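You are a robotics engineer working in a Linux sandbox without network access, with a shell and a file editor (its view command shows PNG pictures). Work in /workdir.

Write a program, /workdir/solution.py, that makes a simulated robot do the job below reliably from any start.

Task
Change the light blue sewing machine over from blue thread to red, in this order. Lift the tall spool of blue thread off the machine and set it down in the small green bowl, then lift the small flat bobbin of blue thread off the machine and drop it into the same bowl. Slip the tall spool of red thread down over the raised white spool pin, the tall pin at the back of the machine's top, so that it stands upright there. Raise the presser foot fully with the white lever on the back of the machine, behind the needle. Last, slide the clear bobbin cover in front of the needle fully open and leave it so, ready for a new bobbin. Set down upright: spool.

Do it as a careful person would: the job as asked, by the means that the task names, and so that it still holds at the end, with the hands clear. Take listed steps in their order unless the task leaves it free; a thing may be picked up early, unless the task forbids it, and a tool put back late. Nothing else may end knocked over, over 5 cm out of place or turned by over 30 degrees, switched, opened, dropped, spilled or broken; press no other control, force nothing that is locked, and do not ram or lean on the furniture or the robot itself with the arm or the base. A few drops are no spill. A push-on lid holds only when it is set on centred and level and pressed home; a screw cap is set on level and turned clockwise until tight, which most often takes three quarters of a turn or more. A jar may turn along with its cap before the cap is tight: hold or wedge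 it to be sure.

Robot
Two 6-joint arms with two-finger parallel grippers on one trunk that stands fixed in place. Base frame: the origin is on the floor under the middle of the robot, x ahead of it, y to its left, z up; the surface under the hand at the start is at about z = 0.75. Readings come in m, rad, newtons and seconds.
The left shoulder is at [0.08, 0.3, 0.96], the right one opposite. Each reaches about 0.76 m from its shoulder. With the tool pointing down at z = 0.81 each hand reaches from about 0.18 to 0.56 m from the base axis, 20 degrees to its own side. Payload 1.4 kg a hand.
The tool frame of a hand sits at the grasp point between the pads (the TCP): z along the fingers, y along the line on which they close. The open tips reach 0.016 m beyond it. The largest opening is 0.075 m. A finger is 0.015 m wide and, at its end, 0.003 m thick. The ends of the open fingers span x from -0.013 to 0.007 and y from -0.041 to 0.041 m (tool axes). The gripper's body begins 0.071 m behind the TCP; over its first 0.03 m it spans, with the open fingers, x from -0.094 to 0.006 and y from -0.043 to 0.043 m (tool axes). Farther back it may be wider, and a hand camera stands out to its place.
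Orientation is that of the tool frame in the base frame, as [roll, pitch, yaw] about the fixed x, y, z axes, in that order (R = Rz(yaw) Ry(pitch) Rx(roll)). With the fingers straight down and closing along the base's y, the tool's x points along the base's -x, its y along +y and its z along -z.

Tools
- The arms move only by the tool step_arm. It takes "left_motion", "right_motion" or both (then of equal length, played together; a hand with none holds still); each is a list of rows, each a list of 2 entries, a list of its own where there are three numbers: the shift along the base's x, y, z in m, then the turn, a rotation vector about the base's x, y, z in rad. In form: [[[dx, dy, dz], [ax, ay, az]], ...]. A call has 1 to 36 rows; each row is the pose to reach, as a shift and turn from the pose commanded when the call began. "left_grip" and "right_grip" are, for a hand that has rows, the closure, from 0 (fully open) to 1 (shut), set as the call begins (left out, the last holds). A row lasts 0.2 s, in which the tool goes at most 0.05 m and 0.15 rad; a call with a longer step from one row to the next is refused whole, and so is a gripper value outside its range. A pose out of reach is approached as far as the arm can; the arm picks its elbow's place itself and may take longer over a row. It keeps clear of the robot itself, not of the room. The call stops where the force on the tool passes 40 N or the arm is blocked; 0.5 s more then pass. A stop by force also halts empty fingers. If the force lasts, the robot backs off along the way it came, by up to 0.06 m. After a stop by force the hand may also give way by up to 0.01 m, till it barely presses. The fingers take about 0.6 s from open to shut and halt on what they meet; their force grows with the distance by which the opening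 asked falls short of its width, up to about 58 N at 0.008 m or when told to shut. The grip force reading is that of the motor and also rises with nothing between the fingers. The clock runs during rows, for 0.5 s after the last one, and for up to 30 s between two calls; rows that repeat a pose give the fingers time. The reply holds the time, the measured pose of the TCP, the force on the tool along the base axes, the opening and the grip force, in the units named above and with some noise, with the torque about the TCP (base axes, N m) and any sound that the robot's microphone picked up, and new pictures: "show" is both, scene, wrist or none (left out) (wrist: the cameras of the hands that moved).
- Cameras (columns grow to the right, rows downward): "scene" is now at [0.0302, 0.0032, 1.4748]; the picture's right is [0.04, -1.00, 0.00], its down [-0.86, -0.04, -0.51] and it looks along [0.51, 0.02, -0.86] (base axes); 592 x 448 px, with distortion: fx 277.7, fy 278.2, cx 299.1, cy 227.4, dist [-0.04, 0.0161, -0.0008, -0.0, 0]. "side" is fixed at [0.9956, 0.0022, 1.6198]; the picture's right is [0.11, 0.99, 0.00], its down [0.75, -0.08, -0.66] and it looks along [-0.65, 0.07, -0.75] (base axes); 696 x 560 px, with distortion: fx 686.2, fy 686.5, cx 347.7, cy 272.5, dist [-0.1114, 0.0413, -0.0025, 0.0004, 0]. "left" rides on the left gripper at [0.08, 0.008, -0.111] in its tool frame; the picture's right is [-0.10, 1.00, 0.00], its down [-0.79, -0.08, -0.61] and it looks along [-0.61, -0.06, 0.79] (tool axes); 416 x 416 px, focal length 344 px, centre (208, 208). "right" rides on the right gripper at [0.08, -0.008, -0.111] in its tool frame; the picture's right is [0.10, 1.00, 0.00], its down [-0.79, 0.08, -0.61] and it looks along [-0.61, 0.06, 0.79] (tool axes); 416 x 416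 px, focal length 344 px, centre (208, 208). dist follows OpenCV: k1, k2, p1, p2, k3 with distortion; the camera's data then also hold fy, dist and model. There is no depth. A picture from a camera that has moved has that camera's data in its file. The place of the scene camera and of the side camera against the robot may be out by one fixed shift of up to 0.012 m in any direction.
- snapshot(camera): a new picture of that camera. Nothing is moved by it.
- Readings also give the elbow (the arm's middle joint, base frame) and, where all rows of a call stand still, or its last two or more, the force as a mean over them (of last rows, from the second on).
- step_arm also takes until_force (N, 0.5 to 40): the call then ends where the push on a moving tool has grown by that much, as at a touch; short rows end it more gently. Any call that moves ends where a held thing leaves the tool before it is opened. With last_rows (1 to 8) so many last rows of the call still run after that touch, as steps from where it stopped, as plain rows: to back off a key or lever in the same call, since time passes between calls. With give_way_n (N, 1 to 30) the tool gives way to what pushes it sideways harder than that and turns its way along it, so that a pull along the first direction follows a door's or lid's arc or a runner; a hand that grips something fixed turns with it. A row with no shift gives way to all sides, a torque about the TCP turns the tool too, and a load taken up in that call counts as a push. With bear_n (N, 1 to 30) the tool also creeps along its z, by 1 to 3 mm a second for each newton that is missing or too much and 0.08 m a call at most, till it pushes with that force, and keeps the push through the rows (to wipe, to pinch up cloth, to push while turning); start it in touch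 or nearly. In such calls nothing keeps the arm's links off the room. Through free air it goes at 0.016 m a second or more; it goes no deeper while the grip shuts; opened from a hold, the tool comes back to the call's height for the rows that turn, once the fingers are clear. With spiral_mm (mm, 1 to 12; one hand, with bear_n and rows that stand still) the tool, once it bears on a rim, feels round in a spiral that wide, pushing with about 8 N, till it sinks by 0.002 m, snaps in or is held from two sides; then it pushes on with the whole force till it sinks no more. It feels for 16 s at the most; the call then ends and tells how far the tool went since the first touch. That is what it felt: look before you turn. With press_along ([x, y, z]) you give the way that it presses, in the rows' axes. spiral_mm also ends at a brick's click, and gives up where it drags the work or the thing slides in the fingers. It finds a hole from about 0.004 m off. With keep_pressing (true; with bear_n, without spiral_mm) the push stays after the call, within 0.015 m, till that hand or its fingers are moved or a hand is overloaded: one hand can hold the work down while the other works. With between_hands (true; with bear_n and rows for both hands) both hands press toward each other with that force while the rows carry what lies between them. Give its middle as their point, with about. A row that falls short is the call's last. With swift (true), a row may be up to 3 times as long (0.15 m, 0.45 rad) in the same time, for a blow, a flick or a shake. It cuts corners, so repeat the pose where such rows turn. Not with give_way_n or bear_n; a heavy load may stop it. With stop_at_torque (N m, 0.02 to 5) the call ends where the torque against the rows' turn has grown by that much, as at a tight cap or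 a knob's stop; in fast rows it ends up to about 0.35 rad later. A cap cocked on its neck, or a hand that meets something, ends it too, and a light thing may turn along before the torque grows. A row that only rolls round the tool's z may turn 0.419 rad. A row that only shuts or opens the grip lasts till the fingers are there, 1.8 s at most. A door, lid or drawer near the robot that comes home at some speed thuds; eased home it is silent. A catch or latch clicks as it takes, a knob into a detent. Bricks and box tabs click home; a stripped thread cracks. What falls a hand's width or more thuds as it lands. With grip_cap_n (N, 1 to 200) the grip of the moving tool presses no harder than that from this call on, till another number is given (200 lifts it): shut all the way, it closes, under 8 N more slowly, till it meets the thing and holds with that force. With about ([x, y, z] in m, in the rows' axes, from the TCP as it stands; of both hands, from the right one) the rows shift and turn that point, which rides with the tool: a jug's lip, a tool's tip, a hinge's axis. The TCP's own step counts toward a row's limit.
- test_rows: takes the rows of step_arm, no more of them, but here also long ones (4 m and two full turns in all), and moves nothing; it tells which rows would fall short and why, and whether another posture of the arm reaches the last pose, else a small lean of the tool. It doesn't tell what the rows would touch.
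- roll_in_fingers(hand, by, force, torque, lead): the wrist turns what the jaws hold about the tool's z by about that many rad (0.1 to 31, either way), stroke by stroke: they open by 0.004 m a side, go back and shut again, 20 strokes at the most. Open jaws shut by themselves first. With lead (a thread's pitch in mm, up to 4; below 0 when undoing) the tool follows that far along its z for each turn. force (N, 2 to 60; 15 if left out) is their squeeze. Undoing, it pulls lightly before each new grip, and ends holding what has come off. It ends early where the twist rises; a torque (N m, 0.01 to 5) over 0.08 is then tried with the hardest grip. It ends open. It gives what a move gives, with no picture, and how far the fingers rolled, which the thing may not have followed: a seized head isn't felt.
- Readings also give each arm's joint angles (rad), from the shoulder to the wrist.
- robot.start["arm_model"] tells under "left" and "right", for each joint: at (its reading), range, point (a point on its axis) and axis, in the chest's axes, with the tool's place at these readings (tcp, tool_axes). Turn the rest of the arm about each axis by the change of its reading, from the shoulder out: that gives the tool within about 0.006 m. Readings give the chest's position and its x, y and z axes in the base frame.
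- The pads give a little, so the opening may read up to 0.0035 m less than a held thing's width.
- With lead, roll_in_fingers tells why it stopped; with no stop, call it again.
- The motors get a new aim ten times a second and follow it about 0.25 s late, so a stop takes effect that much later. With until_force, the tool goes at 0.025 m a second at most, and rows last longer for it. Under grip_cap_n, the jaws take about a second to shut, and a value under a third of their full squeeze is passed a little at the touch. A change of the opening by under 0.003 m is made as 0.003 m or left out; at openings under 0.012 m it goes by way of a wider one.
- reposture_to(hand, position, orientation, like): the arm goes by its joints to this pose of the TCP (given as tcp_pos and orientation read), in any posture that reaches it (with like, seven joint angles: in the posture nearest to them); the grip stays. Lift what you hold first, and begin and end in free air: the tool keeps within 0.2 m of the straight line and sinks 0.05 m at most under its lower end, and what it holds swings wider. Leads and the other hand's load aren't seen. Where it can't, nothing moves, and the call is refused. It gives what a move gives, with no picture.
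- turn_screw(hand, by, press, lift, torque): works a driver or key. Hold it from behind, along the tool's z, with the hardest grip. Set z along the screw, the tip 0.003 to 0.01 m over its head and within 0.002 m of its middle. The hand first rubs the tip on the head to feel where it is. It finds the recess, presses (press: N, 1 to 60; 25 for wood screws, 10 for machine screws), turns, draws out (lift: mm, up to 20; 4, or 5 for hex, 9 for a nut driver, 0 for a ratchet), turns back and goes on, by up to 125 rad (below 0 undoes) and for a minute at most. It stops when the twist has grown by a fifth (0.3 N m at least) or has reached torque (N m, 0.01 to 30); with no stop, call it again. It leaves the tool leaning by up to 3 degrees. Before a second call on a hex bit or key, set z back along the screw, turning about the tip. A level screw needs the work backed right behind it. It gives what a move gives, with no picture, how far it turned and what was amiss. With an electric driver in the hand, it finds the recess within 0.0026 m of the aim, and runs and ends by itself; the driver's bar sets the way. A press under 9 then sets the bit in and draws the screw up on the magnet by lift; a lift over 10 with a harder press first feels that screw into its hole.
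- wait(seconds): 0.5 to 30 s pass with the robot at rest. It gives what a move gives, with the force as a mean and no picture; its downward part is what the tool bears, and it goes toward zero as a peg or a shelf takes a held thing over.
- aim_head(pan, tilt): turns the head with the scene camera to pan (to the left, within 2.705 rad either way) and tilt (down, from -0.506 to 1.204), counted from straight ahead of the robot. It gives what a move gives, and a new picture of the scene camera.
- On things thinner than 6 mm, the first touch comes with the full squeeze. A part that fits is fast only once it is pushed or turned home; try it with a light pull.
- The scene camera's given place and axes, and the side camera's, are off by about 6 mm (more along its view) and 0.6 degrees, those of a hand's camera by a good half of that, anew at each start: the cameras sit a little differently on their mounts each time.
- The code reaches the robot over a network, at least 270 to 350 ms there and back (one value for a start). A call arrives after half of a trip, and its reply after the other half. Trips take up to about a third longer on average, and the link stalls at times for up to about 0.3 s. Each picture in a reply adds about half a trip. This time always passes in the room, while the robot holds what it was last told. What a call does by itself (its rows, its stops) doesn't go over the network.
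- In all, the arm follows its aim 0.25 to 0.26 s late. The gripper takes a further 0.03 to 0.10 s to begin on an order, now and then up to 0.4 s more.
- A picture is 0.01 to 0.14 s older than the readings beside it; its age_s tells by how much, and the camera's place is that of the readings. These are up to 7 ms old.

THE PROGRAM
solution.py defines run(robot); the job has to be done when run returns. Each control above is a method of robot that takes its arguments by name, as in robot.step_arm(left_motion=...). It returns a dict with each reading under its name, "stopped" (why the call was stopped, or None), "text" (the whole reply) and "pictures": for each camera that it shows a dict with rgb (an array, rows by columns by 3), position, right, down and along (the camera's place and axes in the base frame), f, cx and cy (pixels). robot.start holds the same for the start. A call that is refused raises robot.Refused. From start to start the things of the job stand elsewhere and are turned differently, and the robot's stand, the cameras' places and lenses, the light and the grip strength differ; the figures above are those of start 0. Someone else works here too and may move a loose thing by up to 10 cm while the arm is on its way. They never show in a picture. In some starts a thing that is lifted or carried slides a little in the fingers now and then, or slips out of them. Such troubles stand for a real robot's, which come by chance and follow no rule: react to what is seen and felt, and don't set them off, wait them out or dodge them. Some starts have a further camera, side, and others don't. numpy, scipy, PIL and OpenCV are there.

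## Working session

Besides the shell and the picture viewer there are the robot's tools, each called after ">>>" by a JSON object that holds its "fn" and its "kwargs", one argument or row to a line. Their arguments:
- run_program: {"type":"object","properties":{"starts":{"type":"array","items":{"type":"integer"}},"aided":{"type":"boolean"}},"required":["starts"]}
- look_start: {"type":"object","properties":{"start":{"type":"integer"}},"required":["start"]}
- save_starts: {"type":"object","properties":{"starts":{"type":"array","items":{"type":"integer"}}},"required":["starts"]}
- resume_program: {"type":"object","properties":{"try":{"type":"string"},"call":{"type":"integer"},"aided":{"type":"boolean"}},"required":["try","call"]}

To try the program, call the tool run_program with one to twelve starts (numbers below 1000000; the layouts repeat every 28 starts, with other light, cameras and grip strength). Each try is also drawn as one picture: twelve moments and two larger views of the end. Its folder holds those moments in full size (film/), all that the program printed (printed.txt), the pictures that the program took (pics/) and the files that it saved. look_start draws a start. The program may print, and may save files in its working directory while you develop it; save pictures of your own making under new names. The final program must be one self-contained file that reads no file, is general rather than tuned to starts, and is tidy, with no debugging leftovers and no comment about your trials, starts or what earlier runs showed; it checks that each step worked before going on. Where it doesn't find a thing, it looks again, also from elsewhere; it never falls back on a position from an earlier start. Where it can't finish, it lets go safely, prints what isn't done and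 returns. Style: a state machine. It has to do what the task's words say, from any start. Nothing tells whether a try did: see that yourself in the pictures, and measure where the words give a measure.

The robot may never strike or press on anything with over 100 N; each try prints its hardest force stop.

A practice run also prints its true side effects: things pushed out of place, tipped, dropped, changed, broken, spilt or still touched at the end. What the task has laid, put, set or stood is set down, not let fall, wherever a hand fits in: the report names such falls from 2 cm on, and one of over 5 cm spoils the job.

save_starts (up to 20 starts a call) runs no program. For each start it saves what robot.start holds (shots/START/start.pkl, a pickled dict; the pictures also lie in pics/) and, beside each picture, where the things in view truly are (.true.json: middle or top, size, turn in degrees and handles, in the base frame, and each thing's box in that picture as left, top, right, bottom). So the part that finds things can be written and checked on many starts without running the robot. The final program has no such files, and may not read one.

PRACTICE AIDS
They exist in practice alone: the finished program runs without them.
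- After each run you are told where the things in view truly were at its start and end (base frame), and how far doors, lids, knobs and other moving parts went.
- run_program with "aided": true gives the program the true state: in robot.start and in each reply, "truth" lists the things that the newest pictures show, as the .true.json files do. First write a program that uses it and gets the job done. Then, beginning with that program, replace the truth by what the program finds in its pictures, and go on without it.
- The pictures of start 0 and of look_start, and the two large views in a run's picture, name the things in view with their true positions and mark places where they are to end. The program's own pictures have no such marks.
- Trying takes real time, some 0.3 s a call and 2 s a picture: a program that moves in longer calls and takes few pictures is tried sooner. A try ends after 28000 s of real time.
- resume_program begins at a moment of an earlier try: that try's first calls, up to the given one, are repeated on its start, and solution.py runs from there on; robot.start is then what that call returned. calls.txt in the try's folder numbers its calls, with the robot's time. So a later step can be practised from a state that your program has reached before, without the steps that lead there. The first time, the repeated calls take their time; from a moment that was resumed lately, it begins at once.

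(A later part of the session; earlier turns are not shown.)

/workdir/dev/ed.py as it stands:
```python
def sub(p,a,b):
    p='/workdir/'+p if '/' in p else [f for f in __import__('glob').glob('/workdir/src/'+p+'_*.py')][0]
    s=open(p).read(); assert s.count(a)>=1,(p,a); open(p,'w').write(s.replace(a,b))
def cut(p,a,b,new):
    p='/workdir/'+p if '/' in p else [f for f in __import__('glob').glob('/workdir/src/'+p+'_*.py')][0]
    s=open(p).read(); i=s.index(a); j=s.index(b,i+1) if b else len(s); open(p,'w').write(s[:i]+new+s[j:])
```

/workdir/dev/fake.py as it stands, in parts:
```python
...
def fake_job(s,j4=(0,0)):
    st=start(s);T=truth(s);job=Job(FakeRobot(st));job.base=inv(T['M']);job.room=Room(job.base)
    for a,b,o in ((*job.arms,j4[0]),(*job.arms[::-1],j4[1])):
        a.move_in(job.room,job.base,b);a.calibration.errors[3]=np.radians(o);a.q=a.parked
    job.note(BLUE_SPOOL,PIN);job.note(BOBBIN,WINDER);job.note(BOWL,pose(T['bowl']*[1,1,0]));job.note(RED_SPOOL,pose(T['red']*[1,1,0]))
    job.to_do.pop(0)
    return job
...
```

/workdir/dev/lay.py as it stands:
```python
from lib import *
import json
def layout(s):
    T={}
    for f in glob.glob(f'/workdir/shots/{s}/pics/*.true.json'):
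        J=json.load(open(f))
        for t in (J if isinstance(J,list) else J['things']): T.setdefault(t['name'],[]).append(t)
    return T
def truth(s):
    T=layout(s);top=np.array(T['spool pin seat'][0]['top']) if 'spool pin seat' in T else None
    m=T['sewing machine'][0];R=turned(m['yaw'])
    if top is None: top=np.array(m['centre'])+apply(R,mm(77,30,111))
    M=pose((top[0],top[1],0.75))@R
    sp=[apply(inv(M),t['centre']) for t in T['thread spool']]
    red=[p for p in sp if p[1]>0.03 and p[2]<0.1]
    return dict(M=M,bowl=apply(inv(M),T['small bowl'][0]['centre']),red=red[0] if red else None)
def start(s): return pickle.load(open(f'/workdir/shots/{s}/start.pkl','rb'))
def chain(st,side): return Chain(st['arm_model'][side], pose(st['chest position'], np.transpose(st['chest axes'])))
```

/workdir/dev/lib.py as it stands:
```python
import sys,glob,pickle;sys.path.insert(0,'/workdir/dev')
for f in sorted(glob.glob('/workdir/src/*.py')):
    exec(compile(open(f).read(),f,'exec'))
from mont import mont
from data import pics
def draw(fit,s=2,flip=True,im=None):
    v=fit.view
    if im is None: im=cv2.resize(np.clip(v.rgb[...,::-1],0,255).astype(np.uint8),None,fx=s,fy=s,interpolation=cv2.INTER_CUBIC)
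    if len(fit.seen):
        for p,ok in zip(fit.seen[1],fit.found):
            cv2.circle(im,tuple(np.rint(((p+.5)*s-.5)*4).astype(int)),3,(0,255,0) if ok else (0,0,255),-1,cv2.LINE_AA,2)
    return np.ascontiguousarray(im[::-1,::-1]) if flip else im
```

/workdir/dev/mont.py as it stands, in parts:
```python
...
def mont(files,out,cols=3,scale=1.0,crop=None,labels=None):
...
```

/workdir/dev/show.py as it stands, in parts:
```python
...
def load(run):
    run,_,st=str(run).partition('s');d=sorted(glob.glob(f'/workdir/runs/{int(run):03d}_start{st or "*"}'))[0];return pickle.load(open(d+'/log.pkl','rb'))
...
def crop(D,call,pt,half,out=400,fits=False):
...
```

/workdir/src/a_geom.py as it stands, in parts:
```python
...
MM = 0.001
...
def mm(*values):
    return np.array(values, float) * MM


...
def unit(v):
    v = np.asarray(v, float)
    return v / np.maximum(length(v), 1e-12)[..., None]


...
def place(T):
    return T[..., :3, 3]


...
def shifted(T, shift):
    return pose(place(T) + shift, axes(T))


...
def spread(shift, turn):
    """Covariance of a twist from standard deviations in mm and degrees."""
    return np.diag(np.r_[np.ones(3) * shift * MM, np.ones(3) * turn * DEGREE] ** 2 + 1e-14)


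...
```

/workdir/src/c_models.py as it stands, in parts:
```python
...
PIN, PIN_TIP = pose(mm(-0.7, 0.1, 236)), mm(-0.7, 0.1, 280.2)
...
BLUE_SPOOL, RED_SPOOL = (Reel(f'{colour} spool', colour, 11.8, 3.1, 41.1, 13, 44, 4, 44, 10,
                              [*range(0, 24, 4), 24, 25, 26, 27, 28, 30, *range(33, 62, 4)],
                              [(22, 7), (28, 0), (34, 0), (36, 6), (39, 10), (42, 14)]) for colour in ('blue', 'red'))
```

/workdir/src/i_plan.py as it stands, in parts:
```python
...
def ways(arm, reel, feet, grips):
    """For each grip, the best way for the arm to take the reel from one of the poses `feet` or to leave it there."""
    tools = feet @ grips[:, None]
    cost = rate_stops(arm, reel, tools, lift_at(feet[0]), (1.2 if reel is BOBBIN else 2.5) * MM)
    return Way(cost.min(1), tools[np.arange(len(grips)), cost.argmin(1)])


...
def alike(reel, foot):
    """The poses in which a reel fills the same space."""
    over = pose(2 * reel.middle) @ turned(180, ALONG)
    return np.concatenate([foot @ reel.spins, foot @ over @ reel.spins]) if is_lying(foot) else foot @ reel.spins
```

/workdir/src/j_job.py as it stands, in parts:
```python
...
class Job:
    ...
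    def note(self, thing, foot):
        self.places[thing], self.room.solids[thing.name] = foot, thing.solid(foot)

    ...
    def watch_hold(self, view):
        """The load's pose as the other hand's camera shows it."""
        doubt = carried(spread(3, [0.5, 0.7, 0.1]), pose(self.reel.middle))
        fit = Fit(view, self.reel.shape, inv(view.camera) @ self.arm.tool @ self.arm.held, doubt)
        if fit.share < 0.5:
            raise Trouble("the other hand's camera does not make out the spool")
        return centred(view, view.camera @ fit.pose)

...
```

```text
truly, parts that move: presser foot lever turns from 0 (shut) to 55 (open) degrees: -0 at the start, -0 to 55 on the way, 54.9 at the end; bobbin cover slides from 0 (shut) to 34 (open) mm: 0 at the start, 0 to 34 on the way, 33.9 at the end; stitch dial turns from 0 (shut) to 280 (open) degrees: 40 at the start, 40 to 40 on the way, 40 at the end; presser foot slides from 0 (shut) to 8 (open) mm: -0 at the start, -0 to 7.8 on the way, 7.8 at the end; reverse lever slides from 0 (shut) to 12 (open) mm: -0 at the start, -0 to -0 on the way, -0 at the end; accessory drawer slides from 0 (shut) to 60 (open) mm: 0 at the start, 0 to 0 on the way, 0 at the end; winder spindle turns from 0 (shut) to 360 (open) degrees: -0 at the start, -0.5 to -0 on the way, -0.5 at the end; handwheel turns from 0 (shut) to 360 (open) degrees: -0 at the start, -0 to -0 on the way, -0 at the end
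GRASP: the red spool is not where it was

start 141: the program ran to its end; ended at 558 s after 214 calls; force stops 0; side effects: none; picture: runs/038_start141/film.png
truly, at the start (base frame, m): thread spool middle [0.65, -0.033, 1.008], turned 0.0 degrees; small bowl middle [0.299, -0.136, 0.773], turned -130.0 degrees; wound bobbin middle [0.67, -0.056, 0.996], turned 0.0 degrees; thread spool middle [0.673, 0.086, 0.772], turned -74.0 degrees; spool pin seat top [0.65, -0.033, 0.986], turned 0.0 degrees; presser foot lever middle [0.501, 0.009, 0.885], turned to -0.0 degrees (shut 0.0, open 55.0); bobbin cover middle [0.503, -0.091, 0.816], slid to 0.0 (shut 0.0, open 0.034); empty bobbin middle [0.545, -0.35, 0.756], turned 0.0 degrees; wound bobbin middle [0.535, -0.23, 0.756], turned 0.0 degrees; tension dial middle [0.517, -0.104, 0.954], turned to 80.0 degrees (shut 0.0, open 160.0); stitch dial middle [0.574, -0.12, 0.947], turned to 40.0 degrees (shut 0.0, open 280.0); presser foot middle [0.5, -0.038, 0.843], slid to -0.0 (shut 0.0, open 0.008); dotted cotton patch middle [0.602, -0.486, 0.751], its own corners [[0.539, -0.574, 0.751], [0.667, -0.568, 0.751], [0.662, -0.401, 0.751], [0.535, -0.408, 0.752]], 100% lying open; sewing machine middle [0.573, -0.063, 0.875], turned 0.0 degrees; reverse lever middle [0.655, -0.113, 0.851], slid to -0.0 (shut 0.0, open 0.012); accessory drawer middle [0.615, -0.085, 0.767], slid to 0.0 (shut 0.0, open 0.06)
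truly, at the end (base frame, m): thread spool middle [0.297, -0.132, 0.779], turned 51.0 degrees; small bowl middle [0.299, -0.136, 0.773], turned -130.0 degrees; wound bobbin middle [0.298, -0.154, 0.763], turned 43.0 degrees; thread spool middle [0.651, -0.033, 1.008], turned -85.0 degrees; spool pin seat top [0.65, -0.033, 0.986], turned 0.0 degrees; presser foot lever middle [0.501, 0.01, 0.913], turned to 54.9 degrees (shut 0.0, open 55.0); bobbin cover middle [0.503, -0.125, 0.816], slid to 0.034 (shut 0.0, open 0.034); tension dial middle [0.517, -0.105, 0.954], turned to 80.0 degrees (shut 0.0, open 160.0); stitch dial middle [0.574, -0.12, 0.947], turned to 40.0 degrees (shut 0.0, open 280.0); needle bar middle [0.502, -0.051, 0.873], slid to 0.0004 (shut 0.0, open 0.022); presser foot middle [0.5, -0.038, 0.851], slid to 0.0078 (shut 0.0, open 0.008); wound bobbin middle [0.535, -0.23, 0.756], turned 0.0 degrees; empty bobbin middle [0.545, -0.35, 0.756], turned 0.0 degrees; sewing machine middle [0.573, -0.064, 0.875], turned 0.0 degrees
truly, parts that move: presser foot lever turns from 0 (shut) to 55 (open) degrees: -0 at the start, -0 to 55 on the way, 54.9 at the end; bobbin cover slides from 0 (shut) to 34 (open) mm: 0 at the start, 0 to 34 on the way, 34 at the end; tension dial turns from 0 (shut) to 160 (open) degrees: 80 at the start, 80 to 80 on the way, 80 at the end; stitch dial turns from 0 (shut) to 280 (open) degrees: 40 at the start, 40 to 40 on the way, 40 at the end; presser foot slides from 0 (shut) to 8 (open) mm: -0 at the start, -0 to 7.8 on the way, 7.8 at the end; reverse lever slides from 0 (shut) to 12 (open) mm: -0 at the start, -0 to -0 on the way, -0 at the end; accessory drawer slides from 0 (shut) to 60 (open) mm: 0 at the start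, 0 to 0 on the way, 0 at the end; handwheel turns from 0 (shut) to 360 (open) degrees: -0 at the start, -0 to -0 on the way, -0 at the end

start 131: the program ran to its end; ended at 565 s after 214 calls; force stops 0; side effects: none; picture: runs/038_start131/film.png
truly, at the start (base frame, m): thread spool middle [0.7, 0.017, 1.008], turned 0.0 degrees; small bowl middle [0.358, -0.058, 0.773], turned -171.0 degrees; wound bobbin middle [0.72, -0.006, 0.996], turned 0.0 degrees; thread spool middle [0.762, 0.137, 0.772], turned 33.0 degrees; spool pin seat top [0.7, 0.017, 0.986], turned 0.0 degrees; presser foot lever middle [0.551, 0.059, 0.885], turned to -0.0 degrees (shut 0.0, open 55.0); bobbin cover middle [0.553, -0.041, 0.816], slid to 0.0 (shut 0.0, open 0.034); empty bobbin middle [0.595, -0.3, 0.756], turned 0.0 degrees; wound bobbin middle [0.585, -0.18, 0.756], turned 0.0 degrees; dotted cotton patch middle [0.652, -0.436, 0.751], its own corners [[0.589, -0.524, 0.751], [0.717, -0.518, 0.751], [0.712, -0.351, 0.751], [0.585, -0.358, 0.752]], 100% lying open; presser foot middle [0.55, 0.012, 0.843], slid to -0.0 (shut 0.0, open 0.008); stitch dial middle [0.624, -0.07, 0.947], turned to 40.0 degrees (shut 0.0, open 280.0); sewing machine middle [0.623, -0.013, 0.875], turned 0.0 degrees; reverse lever middle [0.705, -0.063, 0.851], slid to -0.0 (shut 0.0, open 0.012); thread spool middle [0.775, -0.29, 0.772], turned 0.0 degrees; button middle [0.65, -0.61, 0.752], turned 160.0 degrees
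truly, at the end (base frame, m): thread spool middle [0.357, -0.056, 0.779], turned 12.0 degrees; small bowl middle [0.358, -0.058, 0.773], turned -171.0 degrees; wound bobbin middle [0.357, -0.08, 0.765], turned 41.0 degrees; thread spool middle [0.699, 0.017, 1.008], turned 44.0 degrees; spool pin seat top [0.7, 0.017, 0.986], turned 0.0 degrees; presser foot lever middle [0.551, 0.06, 0.913], turned to 54.9 degrees (shut 0.0, open 55.0); bobbin cover middle [0.553, -0.075, 0.816], slid to 0.0337 (shut 0.0, open 0.034); tension dial middle [0.567, -0.055, 0.954], turned to 80.0 degrees (shut 0.0, open 160.0); stitch dial middle [0.624, -0.07, 0.947], turned to 40.0 degrees (shut 0.0, open 280.0); empty bobbin middle [0.595, -0.3, 0.756], turned 0.0 degrees; presser foot middle [0.55, 0.012, 0.851], slid to 0.0078 (shut 0.0, open 0.008); needle bar middle [0.552, -0.001, 0.873], slid to 0.0004 (shut 0.0, open 0.022); wound bobbin middle [0.585, -0.18, 0.756], turned 0.0 degrees
truly, parts that move: presser foot lever turns from 0 (shut) to 55 (open) degrees: -0 at the start, -0 to 55 on the way, 54.9 at the end; bobbin cover slides from 0 (shut) to 34 (open) mm: 0 at the start, 0 to 34 on the way, 33.7 at the end; presser foot slides from 0 (shut) to 8 (open) mm: -0 at the start, -0 to 7.8 on the way, 7.8 at the end; stitch dial turns from 0 (shut) to 280 (open) degrees: 40 at the start, 40 to 40 on the way, 40 at the end; reverse lever slides from 0 (shut) to 12 (open) mm: -0 at the start, -0 to -0 on the way, -0 at the end; winder spindle turns from 0 (shut) to 360 (open) degrees: -0 at the start, -0 to -0 on the way, 0 at the end; handwheel turns from 0 (shut) to 360 (open) degrees: -0 at the start, -0 to -0 on the way, -0 at the end; power switch slides from 0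 (shut) to 10 (open) mm: -0 at the start, -0 to -0 on the way, -0 at the end

start 128: the program ran to its end; ended at 518 s after 196 calls; force stops 0; side effects: none; picture: runs/038_start128/film.png
truly, at the start (base frame, m): thread spool middle [0.65, -0.083, 1.008], turned 0.0 degrees; small bowl middle [0.337, -0.112, 0.773], turned -92.0 degrees; wound bobbin middle [0.67, -0.106, 0.996], turned 0.0 degrees; thread spool middle [0.71, 0.055, 0.772], turned -80.0 degrees; spool pin seat top [0.65, -0.083, 0.986], turned 0.0 degrees; presser foot lever middle [0.501, -0.041, 0.885], turned to -0.0 degrees (shut 0.0, open 55.0); bobbin cover middle [0.503, -0.141, 0.816], slid to 0.0 (shut 0.0, open 0.034); wound bobbin middle [0.535, -0.28, 0.756], turned 0.0 degrees; stitch dial middle [0.574, -0.17, 0.947], turned to 40.0 degrees (shut 0.0, open 280.0); presser foot middle [0.5, -0.088, 0.843], slid to -0.0 (shut 0.0, open 0.008); sewing machine middle [0.573, -0.113, 0.875], turned 0.0 degrees; accessory drawer middle [0.615, -0.135, 0.767], slid to 0.0 (shut 0.0, open 0.06); dotted cotton patch middle [0.602, -0.536, 0.751], its own corners [[0.539, -0.624, 0.751], [0.667, -0.618, 0.751], [0.662, -0.451, 0.751], [0.535, -0.458, 0.752]], 100% lying open; winder spindle middle [0.67, -0.106, 0.995], turned to -0.0 degrees (shut 0.0, open 360.0); power switch middle [0.713, -0.141, 0.853], slid to -0.0 (shut 0.0, open 0.01); thread spool middle [0.725, -0.39, 0.772], turned 0.0 degrees
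truly, at the end (base frame, m): thread spool middle [0.336, -0.112, 0.779], turned 57.0 degrees; small bowl middle [0.337, -0.112, 0.773], turned -92.0 degrees; wound bobbin middle [0.334, -0.135, 0.767], turned -11.0 degrees; thread spool middle [0.649, -0.084, 1.008], turned 159.0 degrees; spool pin seat top [0.65, -0.083, 0.986], turned 0.0 degrees; presser foot lever middle [0.501, -0.04, 0.913], turned to 54.9 degrees (shut 0.0, open 55.0); bobbin cover middle [0.503, -0.175, 0.816], slid to 0.034 (shut 0.0, open 0.034); tension dial middle [0.517, -0.155, 0.954], turned to 80.0 degrees (shut 0.0, open 160.0); stitch dial middle [0.574, -0.17, 0.947], turned to 40.0 degrees (shut 0.0, open 280.0); needle bar middle [0.502, -0.101, 0.873], slid to 0.0003 (shut 0.0, open 0.022); presser foot middle [0.5, -0.088, 0.851], slid to 0.0078 (shut 0.0, open 0.008); wound bobbin middle [0.535, -0.28, 0.756], turned 0.0 degrees; sewing machine middle [0.573, -0.114, 0.875], turned 0.0 degrees; empty bobbin middle [0.545, -0.4, 0.756], turned 0.0 degrees; spool pin middle [0.65, -0.083, 1.009], slid to 0.0307 (shut 0.0, open 0.032); winder spindle middle [0.67, -0.106, 0.995], turned to -1.8 degrees (shut 0.0, open 360.0)
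truly, parts that move: presser foot lever turns from 0 (shut) to 55 (open) degrees: -0 at the start, -0 to 55 on the way, 54.9 at the end; bobbin cover slides from 0 (shut) to 34 (open) mm: 0 at the start, 0 to 34 on the way, 34 at the end; stitch dial turns from 0 (shut) to 280 (open) degrees: 40 at the start, 40 to 40 on the way, 40 at the end; presser foot slides from 0 (shut) to 8 (open) mm: -0 at the start, -0 to 7.8 on the way, 7.8 at the end; accessory drawer slides from 0 (shut) to 60 (open) mm: 0 at the start, 0 to 0 on the way, 0 at the end; winder spindle turns from 0 (shut) to 360 (open) degrees: -0 at the start, -1.8 to -0 on the way, -1.8 at the end; power switch slides from 0 (shut) to 10 (open) mm: -0 at the start, -0 to -0 on the way, -0 at the end; handwheel turns from 0 (shut) to 360 (open) degrees: -0 at the start, -0 to -0 on the way, -0 at the end

start 133: the program ran to its end; ended at 523 s after 210 calls; force stops 0; side effects: none; picture: runs/038_start133/film.png
truly, at the start (base frame, m): thread spool middle [0.65, -0.083, 1.008], turned 0.0 degrees; small bowl middle [0.318, -0.114, 0.773], turned -45.0 degrees; wound bobbin middle [0.67, -0.106, 0.996], turned 0.0 degrees; thread spool middle [0.668, 0.019, 0.772], turned 143.0 degrees; spool pin seat top [0.65, -0.083, 0.986], turned 0.0 degrees; presser foot lever middle [0.501, -0.041, 0.885], turned to -0.0 degrees (shut 0.0, open 55.0); bobbin cover middle [0.503, -0.141, 0.816], slid to 0.0 (shut 0.0, open 0.034); wound bobbin middle [0.535, -0.28, 0.756], turned 0.0 degrees; stitch dial middle [0.574, -0.17, 0.947], turned to 40.0 degrees (shut 0.0, open 280.0); presser foot middle [0.5, -0.088, 0.843], slid to -0.0 (shut 0.0, open 0.008); sewing machine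 middle [0.573, -0.113, 0.875], turned 0.0 degrees; dotted cotton patch middle [0.602, -0.536, 0.751], its own corners [[0.539, -0.624, 0.751], [0.667, -0.618, 0.751], [0.662, -0.451, 0.751], [0.535, -0.458, 0.752]], 100% lying open; winder spindle middle [0.67, -0.106, 0.995], turned to -0.0 degrees (shut 0.0, open 360.0); power switch middle [0.713, -0.141, 0.853], slid to -0.0 (shut 0.0, open 0.01); thread spool middle [0.725, -0.39, 0.772], turned 0.0 degrees; pedal plug middle [0.718, -0.135, 0.809], turned 90.0 degrees
truly, at the end (base frame, m): thread spool middle [0.316, -0.117, 0.779], turned 68.0 degrees; small bowl middle [0.318, -0.114, 0.773], turned -45.0 degrees; wound bobbin middle [0.326, -0.135, 0.767], turned -178.0 degrees; thread spool middle [0.649, -0.084, 1.008], turned 107.0 degrees; spool pin seat top [0.65, -0.083, 0.986], turned 0.0 degrees; presser foot lever middle [0.501, -0.04, 0.913], turned to 54.9 degrees (shut 0.0, open 55.0); bobbin cover middle [0.503, -0.175, 0.816], slid to 0.034 (shut 0.0, open 0.034); tension dial middle [0.517, -0.155, 0.954], turned to 80.0 degrees (shut 0.0, open 160.0); stitch dial middle [0.574, -0.17, 0.947], turned to 40.0 degrees (shut 0.0, open 280.0); needle bar middle [0.502, -0.101, 0.873], slid to 0.0004 (shut 0.0, open 0.022); presser foot middle [0.5, -0.088, 0.851], slid to 0.0078 (shut 0.0, open 0.008); wound bobbin middle [0.535, -0.28, 0.756], turned 0.0 degrees; sewing machine middle [0.573, -0.114, 0.875], turned 0.0 degrees; empty bobbin middle [0.545, -0.4, 0.756], turned 0.0 degrees; winder spindle middle [0.67, -0.106, 0.995], turned to -0.2 degrees (shut 0.0, open 360.0); reverse lever middle [0.655, -0.163, 0.851], slid to -0.0 (shut 0.0, open 0.012)
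truly, parts that move: presser foot lever turns from 0 (shut) to 55 (open) degrees: -0 at the start, -0 to 55 on the way, 54.9 at the end; bobbin cover slides from 0 (shut) to 34 (open) mm: 0 at the start, 0 to 34 on the way, 34 at the end; stitch dial turns from 0 (shut) to 280 (open) degrees: 40 at the start, 40 to 40 on the way, 40 at the end; presser foot slides from 0 (shut) to 8 (open) mm: -0 at the start, -0 to 7.8 on the way, 7.8 at the end; winder spindle turns from 0 (shut) to 360 (open) degrees: -0 at the start, -0.2 to -0 on the way, -0.2 at the end; power switch slides from 0 (shut) to 10 (open) mm: -0 at the start, -0 to -0 on the way, -0 at the end; handwheel turns from 0 (shut) to 360 (open) degrees: -0 at the start, -0 to -0 on the way, -0 at the end; tension dial turns from 0 (shut) to 160 (open) degrees: 80 at the start, 80 to 80 on the way, 80 at the end

start 135: the program ran to its end; ended at 629 s after 236 calls; force stops 0; side effects: none; picture: runs/038_start135/film.png
truly, at the start (base frame, m): thread spool middle [0.7, -0.033, 1.008], turned 0.0 degrees; small bowl middle [0.377, -0.071, 0.773], turned 99.0 degrees; wound bobbin middle [0.72, -0.056, 0.996], turned 0.0 degrees; thread spool middle [0.735, 0.084, 0.772], turned 97.0 degrees; spool pin seat top [0.7, -0.033, 0.986], turned 0.0 degrees; presser foot lever middle [0.551, 0.009, 0.885], turned to -0.0 degrees (shut 0.0, open 55.0); bobbin cover middle [0.553, -0.091, 0.816], slid to 0.0 (shut 0.0, open 0.034); wound bobbin middle [0.585, -0.23, 0.756], turned 0.0 degrees; empty bobbin middle [0.595, -0.35, 0.756], turned 0.0 degrees; tension dial middle [0.567, -0.104, 0.954], turned to 80.0 degrees (shut 0.0, open 160.0); stitch dial middle [0.624, -0.12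, 0.947], turned to 40.0 degrees (shut 0.0, open 280.0); presser foot middle [0.55, -0.038, 0.843], slid to -0.0 (shut 0.0, open 0.008); sewing machine middle [0.623, -0.063, 0.875], turned 0.0 degrees; dotted cotton patch middle [0.652, -0.486, 0.751], its own corners [[0.589, -0.574, 0.751], [0.717, -0.568, 0.751], [0.712, -0.401, 0.751], [0.585, -0.408, 0.752]], 100% lying open; reverse lever middle [0.705, -0.113, 0.851], slid to -0.0 (shut 0.0, open 0.012); accessory drawer middle [0.665, -0.085, 0.767], slid to 0.0 (shut 0.0, open 0.06)
truly, at the end (base frame, m): thread spool middle [0.376, -0.069, 0.779], turned 61.0 degrees; small bowl middle [0.377, -0.071, 0.773], turned 99.0 degrees; wound bobbin middle [0.376, -0.093, 0.765], turned 39.0 degrees; thread spool middle [0.699, -0.033, 1.008], turned 56.0 degrees; spool pin seat top [0.7, -0.033, 0.986], turned 0.0 degrees; presser foot lever middle [0.551, 0.01, 0.913], turned to 54.9 degrees (shut 0.0, open 55.0); bobbin cover middle [0.553, -0.125, 0.816], slid to 0.034 (shut 0.0, open 0.034); tension dial middle [0.567, -0.105, 0.954], turned to 80.0 degrees (shut 0.0, open 160.0); stitch dial middle [0.624, -0.12, 0.947], turned to 40.0 degrees (shut 0.0, open 280.0); needle bar middle [0.552, -0.051, 0.873], slid to 0.0004 (shut 0.0, open 0.022); presser foot middle [0.55, -0.038, 0.851], slid to 0.0078 (shut 0.0, open 0.008); wound bobbin middle [0.585, -0.23, 0.756], turned 0.0 degrees; empty bobbin middle [0.595, -0.35, 0.756], turned 0.0 degrees
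truly, parts that move: presser foot lever turns from 0 (shut) to 55 (open) degrees: -0 at the start, -0 to 55 on the way, 54.9 at the end; bobbin cover slides from 0 (shut) to 34 (open) mm: 0 at the start, 0 to 34 on the way, 34 at the end; tension dial turns from 0 (shut) to 160 (open) degrees: 80 at the start, 80 to 80 on the way, 80 at the end; stitch dial turns from 0 (shut) to 280 (open) degrees: 40 at the start, 40 to 40 on the way, 40 at the end; presser foot slides from 0 (shut) to 8 (open) mm: -0 at the start, -0 to 7.8 on the way, 7.8 at the end; reverse lever slides from 0 (shut) to 12 (open) mm: -0 at the start, -0 to -0 on the way, -0 at the end; accessory drawer slides from 0 (shut) to 60 (open) mm: 0 at the start, 0 to 0 on the way, 0 at the end; spool pin slides from 0 (shut) to 32 (open) mm: 32 at the start, 31.7 to 32 on the way, 31.7 at the end
```

```bash
cd /workdir; cat src/*.py > good038.py; for s in 132 137 136; do echo "--- $s"; grep -B9 -A6 "^GRASP" runs/038_start$s/out.txt | grep "recognise\|^[A-Z=]" | cut -c1-150; done; echo --- 117; grep -B12 "^AIM" runs/038_start117/out.txt | cut -c1-210; grep -c "=> offset" runs/038_*/out.txt | sed 's/.*start//; s/.out.txt//' | tr '\n' ' '
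```

```text
--- 132
== FIND #55 t=261
    recognise blue spool 47 0.81 [-163.5  -39.9  236.2] guess [-164.1  -40.3  236. ] 
== GRASP #59 t=272
    recognise blue spool 0 0.00 None guess [-163.5  -39.9  236.2] 
    recognise blue spool 66 0.99 [-76.6 -29.9 236.3] guess [-78.4 -31.6 236. ] 
GRASP: the blue spool is not where it was
== RECOVER #64 t=294
== FIND #64 t=294
    recognise blue spool 47 0.96 [-76.6 -29.5 236.3] guess [-76.6 -29.9 236.3] 
== GRASP #68 t=301
--- 137
Done: drop the blue bobbin into the bowl.
== FIND #78 t=245
    recognise red spool 34 0.87 [ 27.6 104.1   0.1] guess [ 24.  103.6   0. ] 
== GRASP #83 t=256
    recognise red spool 0 0.00 None guess [ 27.6 104.1   0.1] 
    recognise red spool 83 0.97 [-58.8  93.7  -0.2] guess [-51.3  86.4   0. ] 
GRASP: the red spool is not where it was
== RECOVER #88 t=342
== FIND #88 t=342
    recognise red spool 54 0.95 [-60.7  96.3  -0.2] guess [-58.8  93.7  -0.2] 
== GRASP #92 t=351
--- 136
Done: drop the blue bobbin into the bowl.
== FIND #87 t=286
    recognise red spool 33 0.97 [14.1 90.2  0.6] guess [ 9.3 86.1  0. ] 
== GRASP #92 t=302
    recognise red spool 20 0.22 None guess [14.1 90.2  0.6] 
    recognise red spool 23 0.21 None guess [-41.7 112.   13. ] lying
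GRASP: the red spool is not where it was
== RECOVER #97 t=347
== FIND #97 t=347
    recognise red spool 0 0.00 None guess [14.1 90.2  0.6] 
    recognise red spool 61 0.94 [-53.7 132.2   0.7] guess [-53.4 131.8   0. ] 
--- 117
  #141 l look 105 0.93 ok moved [ 0.  -0.1  0.   0.   0.  -0. ] at [-41.7 159.6 273.6] h-72 p22
    hold 107 0.90 [-1.1 -0.4  0.   0.1 -0.7 -0. ]
    watch 42 0.98 [-0.1 -2.  -0.1 -0.   0.  -0. ]
    => offset [-1.4  0.4  5.9] miss [-0.8  0.8] kin [ 0.2 -0.2  5.7] lean 0.9 fits ['29 0.85', '31 0.89', '33 0.94'] [[0.7, -0.2, -0.8], [-0.1, -0.0, -0.2]] [('spool pin', 0.032)]
  #143 r look 0 0.00 BAD moved [0. 0. 0. 0. 0. 0.] at [  2.5  -3.3 332. ] h-30 p5
  #144 l look 115 0.95 ok moved [ 0.  -0.1  0.   0.  -0.  -0. ] at [-41.6 159.5 273.9] h-72 p22
    hold 107 0.90 [-1.3 -0.4 -0.   0.2 -0.7 -0. ]
    watch 39 0.91 [ 0.2 -2.3 -0.5 -0.1 -0.1  0. ]
    => offset [-1.6 -1.  14.7] miss [ 0.1 -0. ] kin [ 0.1 -1.7 14.9] lean 0.2 fits ['26 0.74', '29 0.81', '32 0.91'] [[0.4, -0.2, -0.3], [0.0, 0.0, -0.3]] [('spool pin', 0.032)]
  #146 r look 0 0.00 BAD moved [0. 0. 0. 0. 0. 0.] at [  2.6  -3.3 323.5] h-30 p5
  #147 l look 106 0.94 ok moved [ 0.  -0.1  0.   0.   0.  -0. ] at [-41.7 159.5 274.3] h-72 p22
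    hold 107 0.89 [-1.2 -0.4 -0.   0.1 -0.7 -0. ]
AIM_AT_PIN: the other hand's camera does not make out the spool
117:17 118:23 128:8 131:6 132:6 133:11 135:15 136:6 137:14 139:3 141:8 256:10 
```

```bash
cd /workdir/dev && cat > /tmp/t.py <<'E'
from show import *
D=load('38s117')
print([(f['call'],f['count'],round(f['share'],2)) for f in D['fits'] if f['call']==147])
ims=[crop(D,c,PIN_TIP+mm(0,0,15),40,500,True) for c in (144,146,147)]
mont(ims,'/tmp/m.png',3,1)
E
python < /tmp/t.py; grep "=> offset" ../runs/038_start118/out.txt | cut -c5-95
```

```text
[(147, 106, 0.94), (147, 107, 0.89), (147, 19, 0.49)]
=> offset [-3.6 -1.1 13. ] miss [-2.  -0.2] kin [-2.4 -0.6 13. ] lean 0.7 fits ['25 0.61', 
=> offset [-1.9 -0.5 20.3] miss [0.8 1. ] kin [-0.4 -0.6 19.8] lean 0.1 fits ['33 0.80', '2
=> offset [-1.6 -0.8 10.6] miss [-0.3 -0.1] kin [ 0.2 -1.2 10.9] lean 0.3 fits ['24 0.59', 
=> offset [-2.5 -1.2  5.9] miss [-1.8 -0.8] kin [-0.5 -1.5  5.5] lean 0.9 fits ['23 0.59', 
=> offset [-2.3 -1.1 19.7] miss [0.3 0.4] kin [-0.5 -1.6 19.7] lean 0.3 fits ['28 0.70', '2
=> offset [-2.   0.2  4.4] miss [-1.5  0.5] kin [ 1.8 -0.7  4.3] lean 1.3 fits ['26 0.63', 
=> offset [-2.8 -0.7 14.7] miss [-1.   0.4] kin [-0.3 -1.1 14.9] lean 0.4 fits ['28 0.68', 
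=> offset [-2.1 -1.8 19.9] miss [ 0.5 -0.4] kin [ 0.3 -1.9 19.6] lean 0.2 fits ['29 0.71', 
=> offset [-0.8 -0.9  3.1] miss [-0.5 -0.8] kin [ 1.3 -1.   2.8] lean 0.9 fits ['32 0.78', 
=> offset [-2.3  0.2 11.6] miss [-0.9  1. ] kin [-0.2 -0.2 11.6] lean 0.1 fits ['39 0.93', 
=> offset [-3.6 -1.4 16.6] miss [-1.5 -0.3] kin [-1.5 -1.9 16. ] lean 0.4 fits ['39 0.93', 
=> offset [-0.1  0.3 20.9] miss [2.7 1.8] kin [ 1.7  0.1 20.4] lean 0.8 fits ['44 1.00', '4
=> offset [-3.6 -1.8 18.3] miss [-1.2 -0.5] kin [-1.  -2.2 17.6] lean 0.2 fits ['39 0.95', 
=> offset [-1.3 -2.1 11.1] miss [-0.  -1.4] kin [ 0.8 -2.2 11. ] lean 0.3 fits ['39 0.93', 
=> offset [-3.1 -1.7 15.2] miss [-1.2 -0.7] kin [-0.9 -2.2 14.7] lean 0.3 fits ['41 1.00', 
=> offset [-1.   0.  14.7] miss [0.9 1.1] kin [ 0.9  0.3 14.3] lean 0.2 fits ['40 0.98', '4
=> offset [-3.  -1.6 14.4] miss [-1.2 -0.6] kin [-1.  -1.3 14.2] lean 0.4 fits ['39 0.95', 
=> offset [-0.5 -1.5 21.1] miss [2.3 0.1] kin [ 1.4 -1.4 20.8] lean 0.5 fits ['38 0.93', '3
=> offset [-3.1 -2.  15. ] miss [-1.2 -1. ] kin [-1.3 -1.7 14.7] lean 0.2 fits ['39 0.95', 
=> offset [-1.7 -0.4 18.3] miss [0.6 0.9] kin [ 0.3 -0.9 17.9] lean 0.1 fits ['40 0.98', '3
=> offset [-2.5 -0.9 18. ] miss [-0.2  0.4] kin [-0.3 -1.6 17.5] lean 0.2 fits ['39 0.95', 
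=> offset [-0.3 -0.   3.4] miss [0.1 0.2] kin [ 1.9 -0.6  2.9] lean 1.1 fits ['39 0.95', '4
=> offset [-0.2  0.  -3.9] miss [-0.6 -0.2] kin [ 2.2 -0.6 -3.3] lean 2.0 fits ['39 0.95', 
```

View /tmp/m.png

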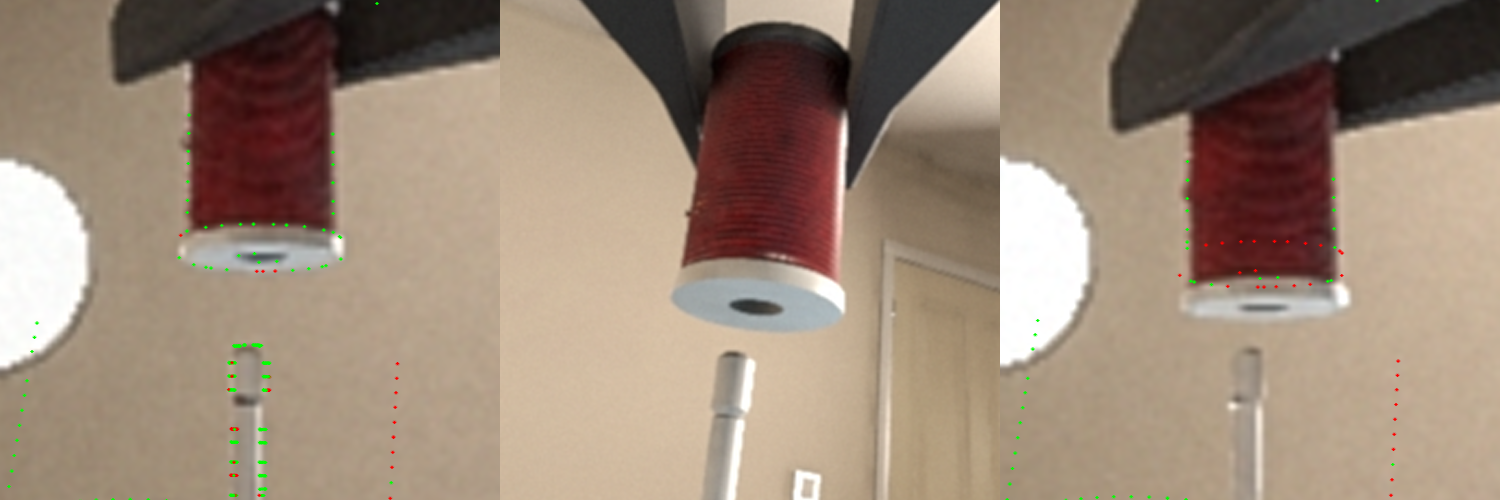

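```bash
cd /workdir && grep -h "    watch" runs/03[3-8]_*/out.txt | sed 's/.*\[//; s/\]//' | python -c "
import sys,numpy as np
a=np.array([list(map(float,l.split())) for l in sys.stdin]);print(len(a));print(np.round(np.quantile(a,[0,.01,.1,.5,.9,.99,1],axis=0),1))"; for d in runs/038_*; do echo -n "$(basename $d | cut -c10-) "; grep -A40 "== AIM" $d/out.txt | grep " look " | head -2 | cut -c3-28 | tr '\n' ' '; grep "=> offset" $d/out.txt | tail -1 | cut -c8-80; done
```

```text
423
[[-4.4 -3.5 -3.  -0.3 -3.2  0. ]
 [-3.4 -3.2 -2.  -0.3 -2.5  0. ]
 [-2.4 -2.5 -1.1 -0.1 -0.3  0. ]
 [-0.3  0.2  0.1  0.   0.1  0. ]
 [ 1.5  2.   1.1  0.1  1.  -0. ]
 [ 2.5  2.6  1.9  0.2  1.6  0. ]
 [ 3.2  3.   4.9  0.3  6.3  0. ]]
117 #130 r look 0 0.00 BAD mov #131 l look 117 0.93 ok mo offset [ 0.2  0.6 -3.7] miss [-0.1  0.4] kin [ 2.   0.3 -3. ] lean 1.3 fi
118 #128 r look 0 0.00 BAD mov #129 l look 127 0.98 ok mo offset [-0.2  0.  -3.9] miss [-0.6 -0.2] kin [ 2.2 -0.6 -3.3] lean 2.0 fi
128 #128 r look 0 0.00 BAD mov #129 l look 124 1.00 ok mo offset [-0.8  0.2 -1.8] miss [-1.   0.1] kin [ 0.6 -0.8 -1.2] lean 1.4 fi
131 #152 l look 0 0.00 BAD mov #153 r look 146 0.94 ok mo offset [ 0.7 -0.1 -4.7] miss [0.3 0.1] kin [ 1.5  0.  -5. ] lean 1.7 fits
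132 #163 l look 0 0.00 BAD mov #164 r look 138 0.96 ok mo offset [ 0.5 -0.7 -3.5] miss [ 0.2 -0.5] kin [ 2.7 -1.1 -3.7] lean 1.4 fi
133 #134 r look 0 0.00 BAD mov #135 l look 107 0.91 ok mo offset [ 0.7 -0.2 -4.8] miss [ 0.2 -0.2] kin [ 1.  -0.6 -5.2] lean 1.8 fi
135 #148 l look 0 0.00 BAD mov #149 r look 147 0.94 ok mo offset [-1.2  0.6 -2.5] miss [-1.4  0.7] kin [ 1.5 -0.6 -1.7] lean 1.4 fi
136 #140 l look 0 0.00 BAD mov #141 r look 102 0.91 ok mo offset [ 0.   0.1 -3.6] miss [-0.3  0.3] kin [ 2.6 -0.6 -3.9] lean 1.7 fi
137 #110 r look 0 0.00 BAD mov #111 l look 73 0.67 ok mov offset [  0.8   0.6 -11.2] miss [-0.3  0.3] kin [  2.    0.5 -11.9] lean 
139 #150 l look 0 0.00 BAD mov #151 r look 164 0.92 ok mo offset [ 0.2  0.5 -6.7] miss [-0.3  0.7] kin [ 2.2 -2.2 -8. ] lean 1.6 fi
141 #149 l look 0 0.00 BAD mov #150 r look 133 0.90 ok mo offset [ 0.5  0.3 -6.2] miss [0.  0.5] kin [ 2.9 -0.3 -6.3] lean 2.2 fits
256 #107 l look 19 0.59 BAD mo #108 r look 160 0.84 ok mo offset [ 0.1 -0.2 -4.4] miss [-0.4  0.1] kin [ 0.  -0.7 -4.6] lean 2.3 fi
```

```bash
cd /workdir/dev && grep "=> offset\|watch" ../runs/038_start137/out.txt | tail -8 | cut -c5-200; cat > /tmp/t.py <<'E'
from show import *
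D=load('38s137')
np.set_printoptions(linewidth=200,suppress=True,precision=1)
for i in range(143,163):
    e=D['log'][i];o=e['o'];side=[k for k in e['kw'] if 'motion' in k][0][:-7]
    if side=='left': continue
    pin=[t.get('now') for t in o.get('truth',[]) if t['name']=='spool pin' and 'centre' in t]
    print(i,side,len(e['kw'][side+'_motion']),np.array(e['kw'][side+'_motion'][-1][0])*1e3,np.array(o[side+'_tcp_pos'])*1e3,np.array(o[side+'_joint angles'])*1e3,pin)
E
python < /tmp/t.py
```

```text
watch 38 0.75 [ 0.8 -0.8 -0.9  0.1  0.1  0. ]
=> offset [-2.3  0.2  3.8] miss [-1.9  0.3] kin [-2.2 -0.3  3.8] lean 0.7 fits ['46 0.90', '46 0.92', '26 0.48'] [[-0.4, -0.7, 0.1], [0.3, 0.2, -0.8]] [('spool pin', 0.0315)]
watch 48 0.91 [ 0.7 -1.7 -1.1  0.2  0.  -0. ]
=> offset [-2.4 -0.3 16.7] miss [-0.1  0.5] kin [-1.9 -1.3 16.3] lean 0.1 fits ['48 0.94', '48 0.94', '27 0.53'] [[-0.3, -1.4, -0.8], [0.2, 0.1, -0.8]] [('spool pin', 0.0315)]
watch 40 0.77 [ 0.4 -0.2 -0.6  0.1  0.1 -0. ]
=> offset [-1.1  0.   6.7] miss [-0.3  0.3] kin [-0.7 -0.6  6.1] lean 1.1 fits ['48 0.92', '48 0.92', '25 0.48'] [[-0.7, -1.1, -0.5], [0.3, 0.2, -0.9]] [('spool pin', 0.0315)]
watch 27 0.66 [-0.  -1.6  0.2 -0.   0.1 -0. ]
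=> offset [  0.8   0.6 -11.2] miss [-0.3  0.3] kin [  2.    0.5 -11.9] lean 2.6 fits ['39 0.75', '39 0.75', '21 0.40'] [[0.2, -0.6, -0.5], [0.5, 0.3, -0.5]] [('spool pin', 0.031)]
143 right 1 [0. 0. 0.] [ 643.4  -85.9 1096.1] [ 358.  766.    0.  627.  691. 1580.  -49.] [0.0315]
145 right 6 [  3.6   1.3 -18.1] [ 645.9  -85.2 1086. ] [ 356.  792.    0.  609.  702. 1578.  -49.] [0.0315]
146 right 1 [0. 0. 0.] [ 646.   -85.2 1086. ] [ 356.  792.    0.  609.  702. 1578.  -49.] [0.0315]
148 right 5 [  2.5   0.9 -14.6] [ 648.5  -83.  1069.2] [ 358.  813.    0.  625.  689. 1578.  -49.] [0.031]
149 right 1 [0. 0. 0.] [ 649.1  -83.7 1069. ] [ 358.  813.    0.  625.  689. 1578.  -49.] [0.031]
151 right 5 [-12.2  -4.6  -3.4] [ 644.3  -86.  1056.6] [ 358.  660.    0.  991.  408. 1580.  -49.] [0.031]
152 right 5 [  8.2   3.1 -18.5] [ 645.   -85.1 1049.7] [ 358.  684.    0.  962.  440. 1580.  -49.] [0.031]
153 right 5 [ 1.1  0.4 -6.8] [ 645.5  -85.7 1043.3] [ 356.  684.    0.  983.  421. 1580.  -49.] [0.031]
154 right 1 [0. 0. 0.] [ 646.1  -85.3 1042.3] [ 358.  684.    0.  990.  410. 1580.  -49.] [0.031]
155 right 9 [-37.7 -13.7  36.4] [ 612.6  -97.1 1069.3] [ 358.  517.    0. 1152.  410. 1580.  -49.] [0.031]
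157 right 4 [-58.6 -25.9   9. ] [ 551.  -123.9 1078.8] [ 340.  513.    0.  929.  925. 1569.   42.] [0.031]
158 right 8 [ 0.4  2.4 -8. ] [ 550.4 -122.7 1076.2] [ 346.  515.    0.  932.  925. 1574.   42.] [0.031]
159 right 1 [0. 0. 0.] [ 550.5 -122.6 1076.7] [ 346.  515.    0.  932.  925. 1574.   42.] [0.031]
160 right 1 [0. 0. 0.] [ 550.5 -122.6 1076.6] [ 346.  515.    0.  932.  925. 1574.   42.] [0.031]
161 right 13 [-273.8 -179.1  -26.1] [ 280.1 -300.5 1052.2] [  -2. -644.    0. 2084.  990. 1573.    3.] [0.031]
```

```bash
cd /workdir/dev && python - <<'E'
from ed import *
sub('j','spread(3, [0.5, 0.7, 0.1])','spread([3, 3, 1.5], [0.5, 0.7, 0.1])')
E
cat > /tmp/t.py <<'E'
from fake import *
import re
O={}
for f in sorted(glob.glob('/workdir/runs/0[23]*/out.txt')):
    for l in open(f):
        m=re.match(r'  offsets (\w+) \[(.*)\]',l)
        if m: O[f.split('start')[1][:-8],m[1]]=list(map(float,m[2].split()))
a=np.array(list(O.values()));print(len(a),'sd',a.std(0));print('j4',np.sort(a[:,3])[:40]);print(np.quantile(a[:,3],[.02,.05,.1,.2,.5,.8,.95]))
for s in (20,27,19,23,14,3,9,17,22,24):
    row=[]
    for j4 in (0,-2,-3,-4,-5,-6,-8):
        job=fake_job(s,(j4,0));arm=job.arms[0];foot=job.places[RED_SPOOL];way=unit((arm.shoulder-place(foot))*[1,1,0])
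        lo,hi=-40,60
        grips=RED_SPOOL.grips[np.arange(len(RED_SPOOL.grips))%6>=4][6:24]
        for _ in range(7):
            m=(lo+hi)/2;F=shifted(foot,m*MM*way);job.note(RED_SPOOL,F)
            if np.isfinite(ways(arm,RED_SPOOL,alike(RED_SPOOL,F),grips).cost).any(): hi=m
            else: lo=m
        row.append(hi)
    print(s,np.round(row),flush=True)
E
time python < /tmp/t.py
```

```text
170 sd [0.2 0.2 0.1 2.5 1.2 2.4]
j4 [-7.  -6.9 -6.7 -4.5 -4.2 -4.2 -4.1 -4.1 -3.7 -3.7 -3.6 -2.6 -2.3 -2.2 -2.1 -2.1 -1.9 -1.9 -1.9 -1.9 -1.8 -1.8 -1.6 -1.6 -1.6 -1.6 -1.5 -1.5 -1.5 -1.4 -1.4 -1.4 -1.4 -1.4 -1.3 -1.3 -1.3 -1.3 -1.2
 -1.2]
[-4.4 -3.7 -1.9 -1.3 -0.1  2.6  4.4]
20 [-10.  -2.   4.  11.  19.  26.  42.]
27 [-18.  -9.  -3.   4.  12.  21.  37.]
19 [-16.  -7.  -1.   6.  14.  22.  39.]
23 [-28. -19. -13.  -6.   1.  10.  26.]
14 [-39. -34. -28. -20. -13.  -4.  12.]
3 [-24. -20. -17. -17. -13.  -9.   7.]
9 [-20. -20. -13. -13. -12.  -8.   2.]
17 [-39. -39. -39. -39. -39. -33. -17.]
22 [-39. -39. -39. -39. -38. -31. -15.]
24 [-39. -39. -39. -39. -39. -39. -39.]
real	0m59.017s
user	0m57.167s
sys	0m1.960s
```

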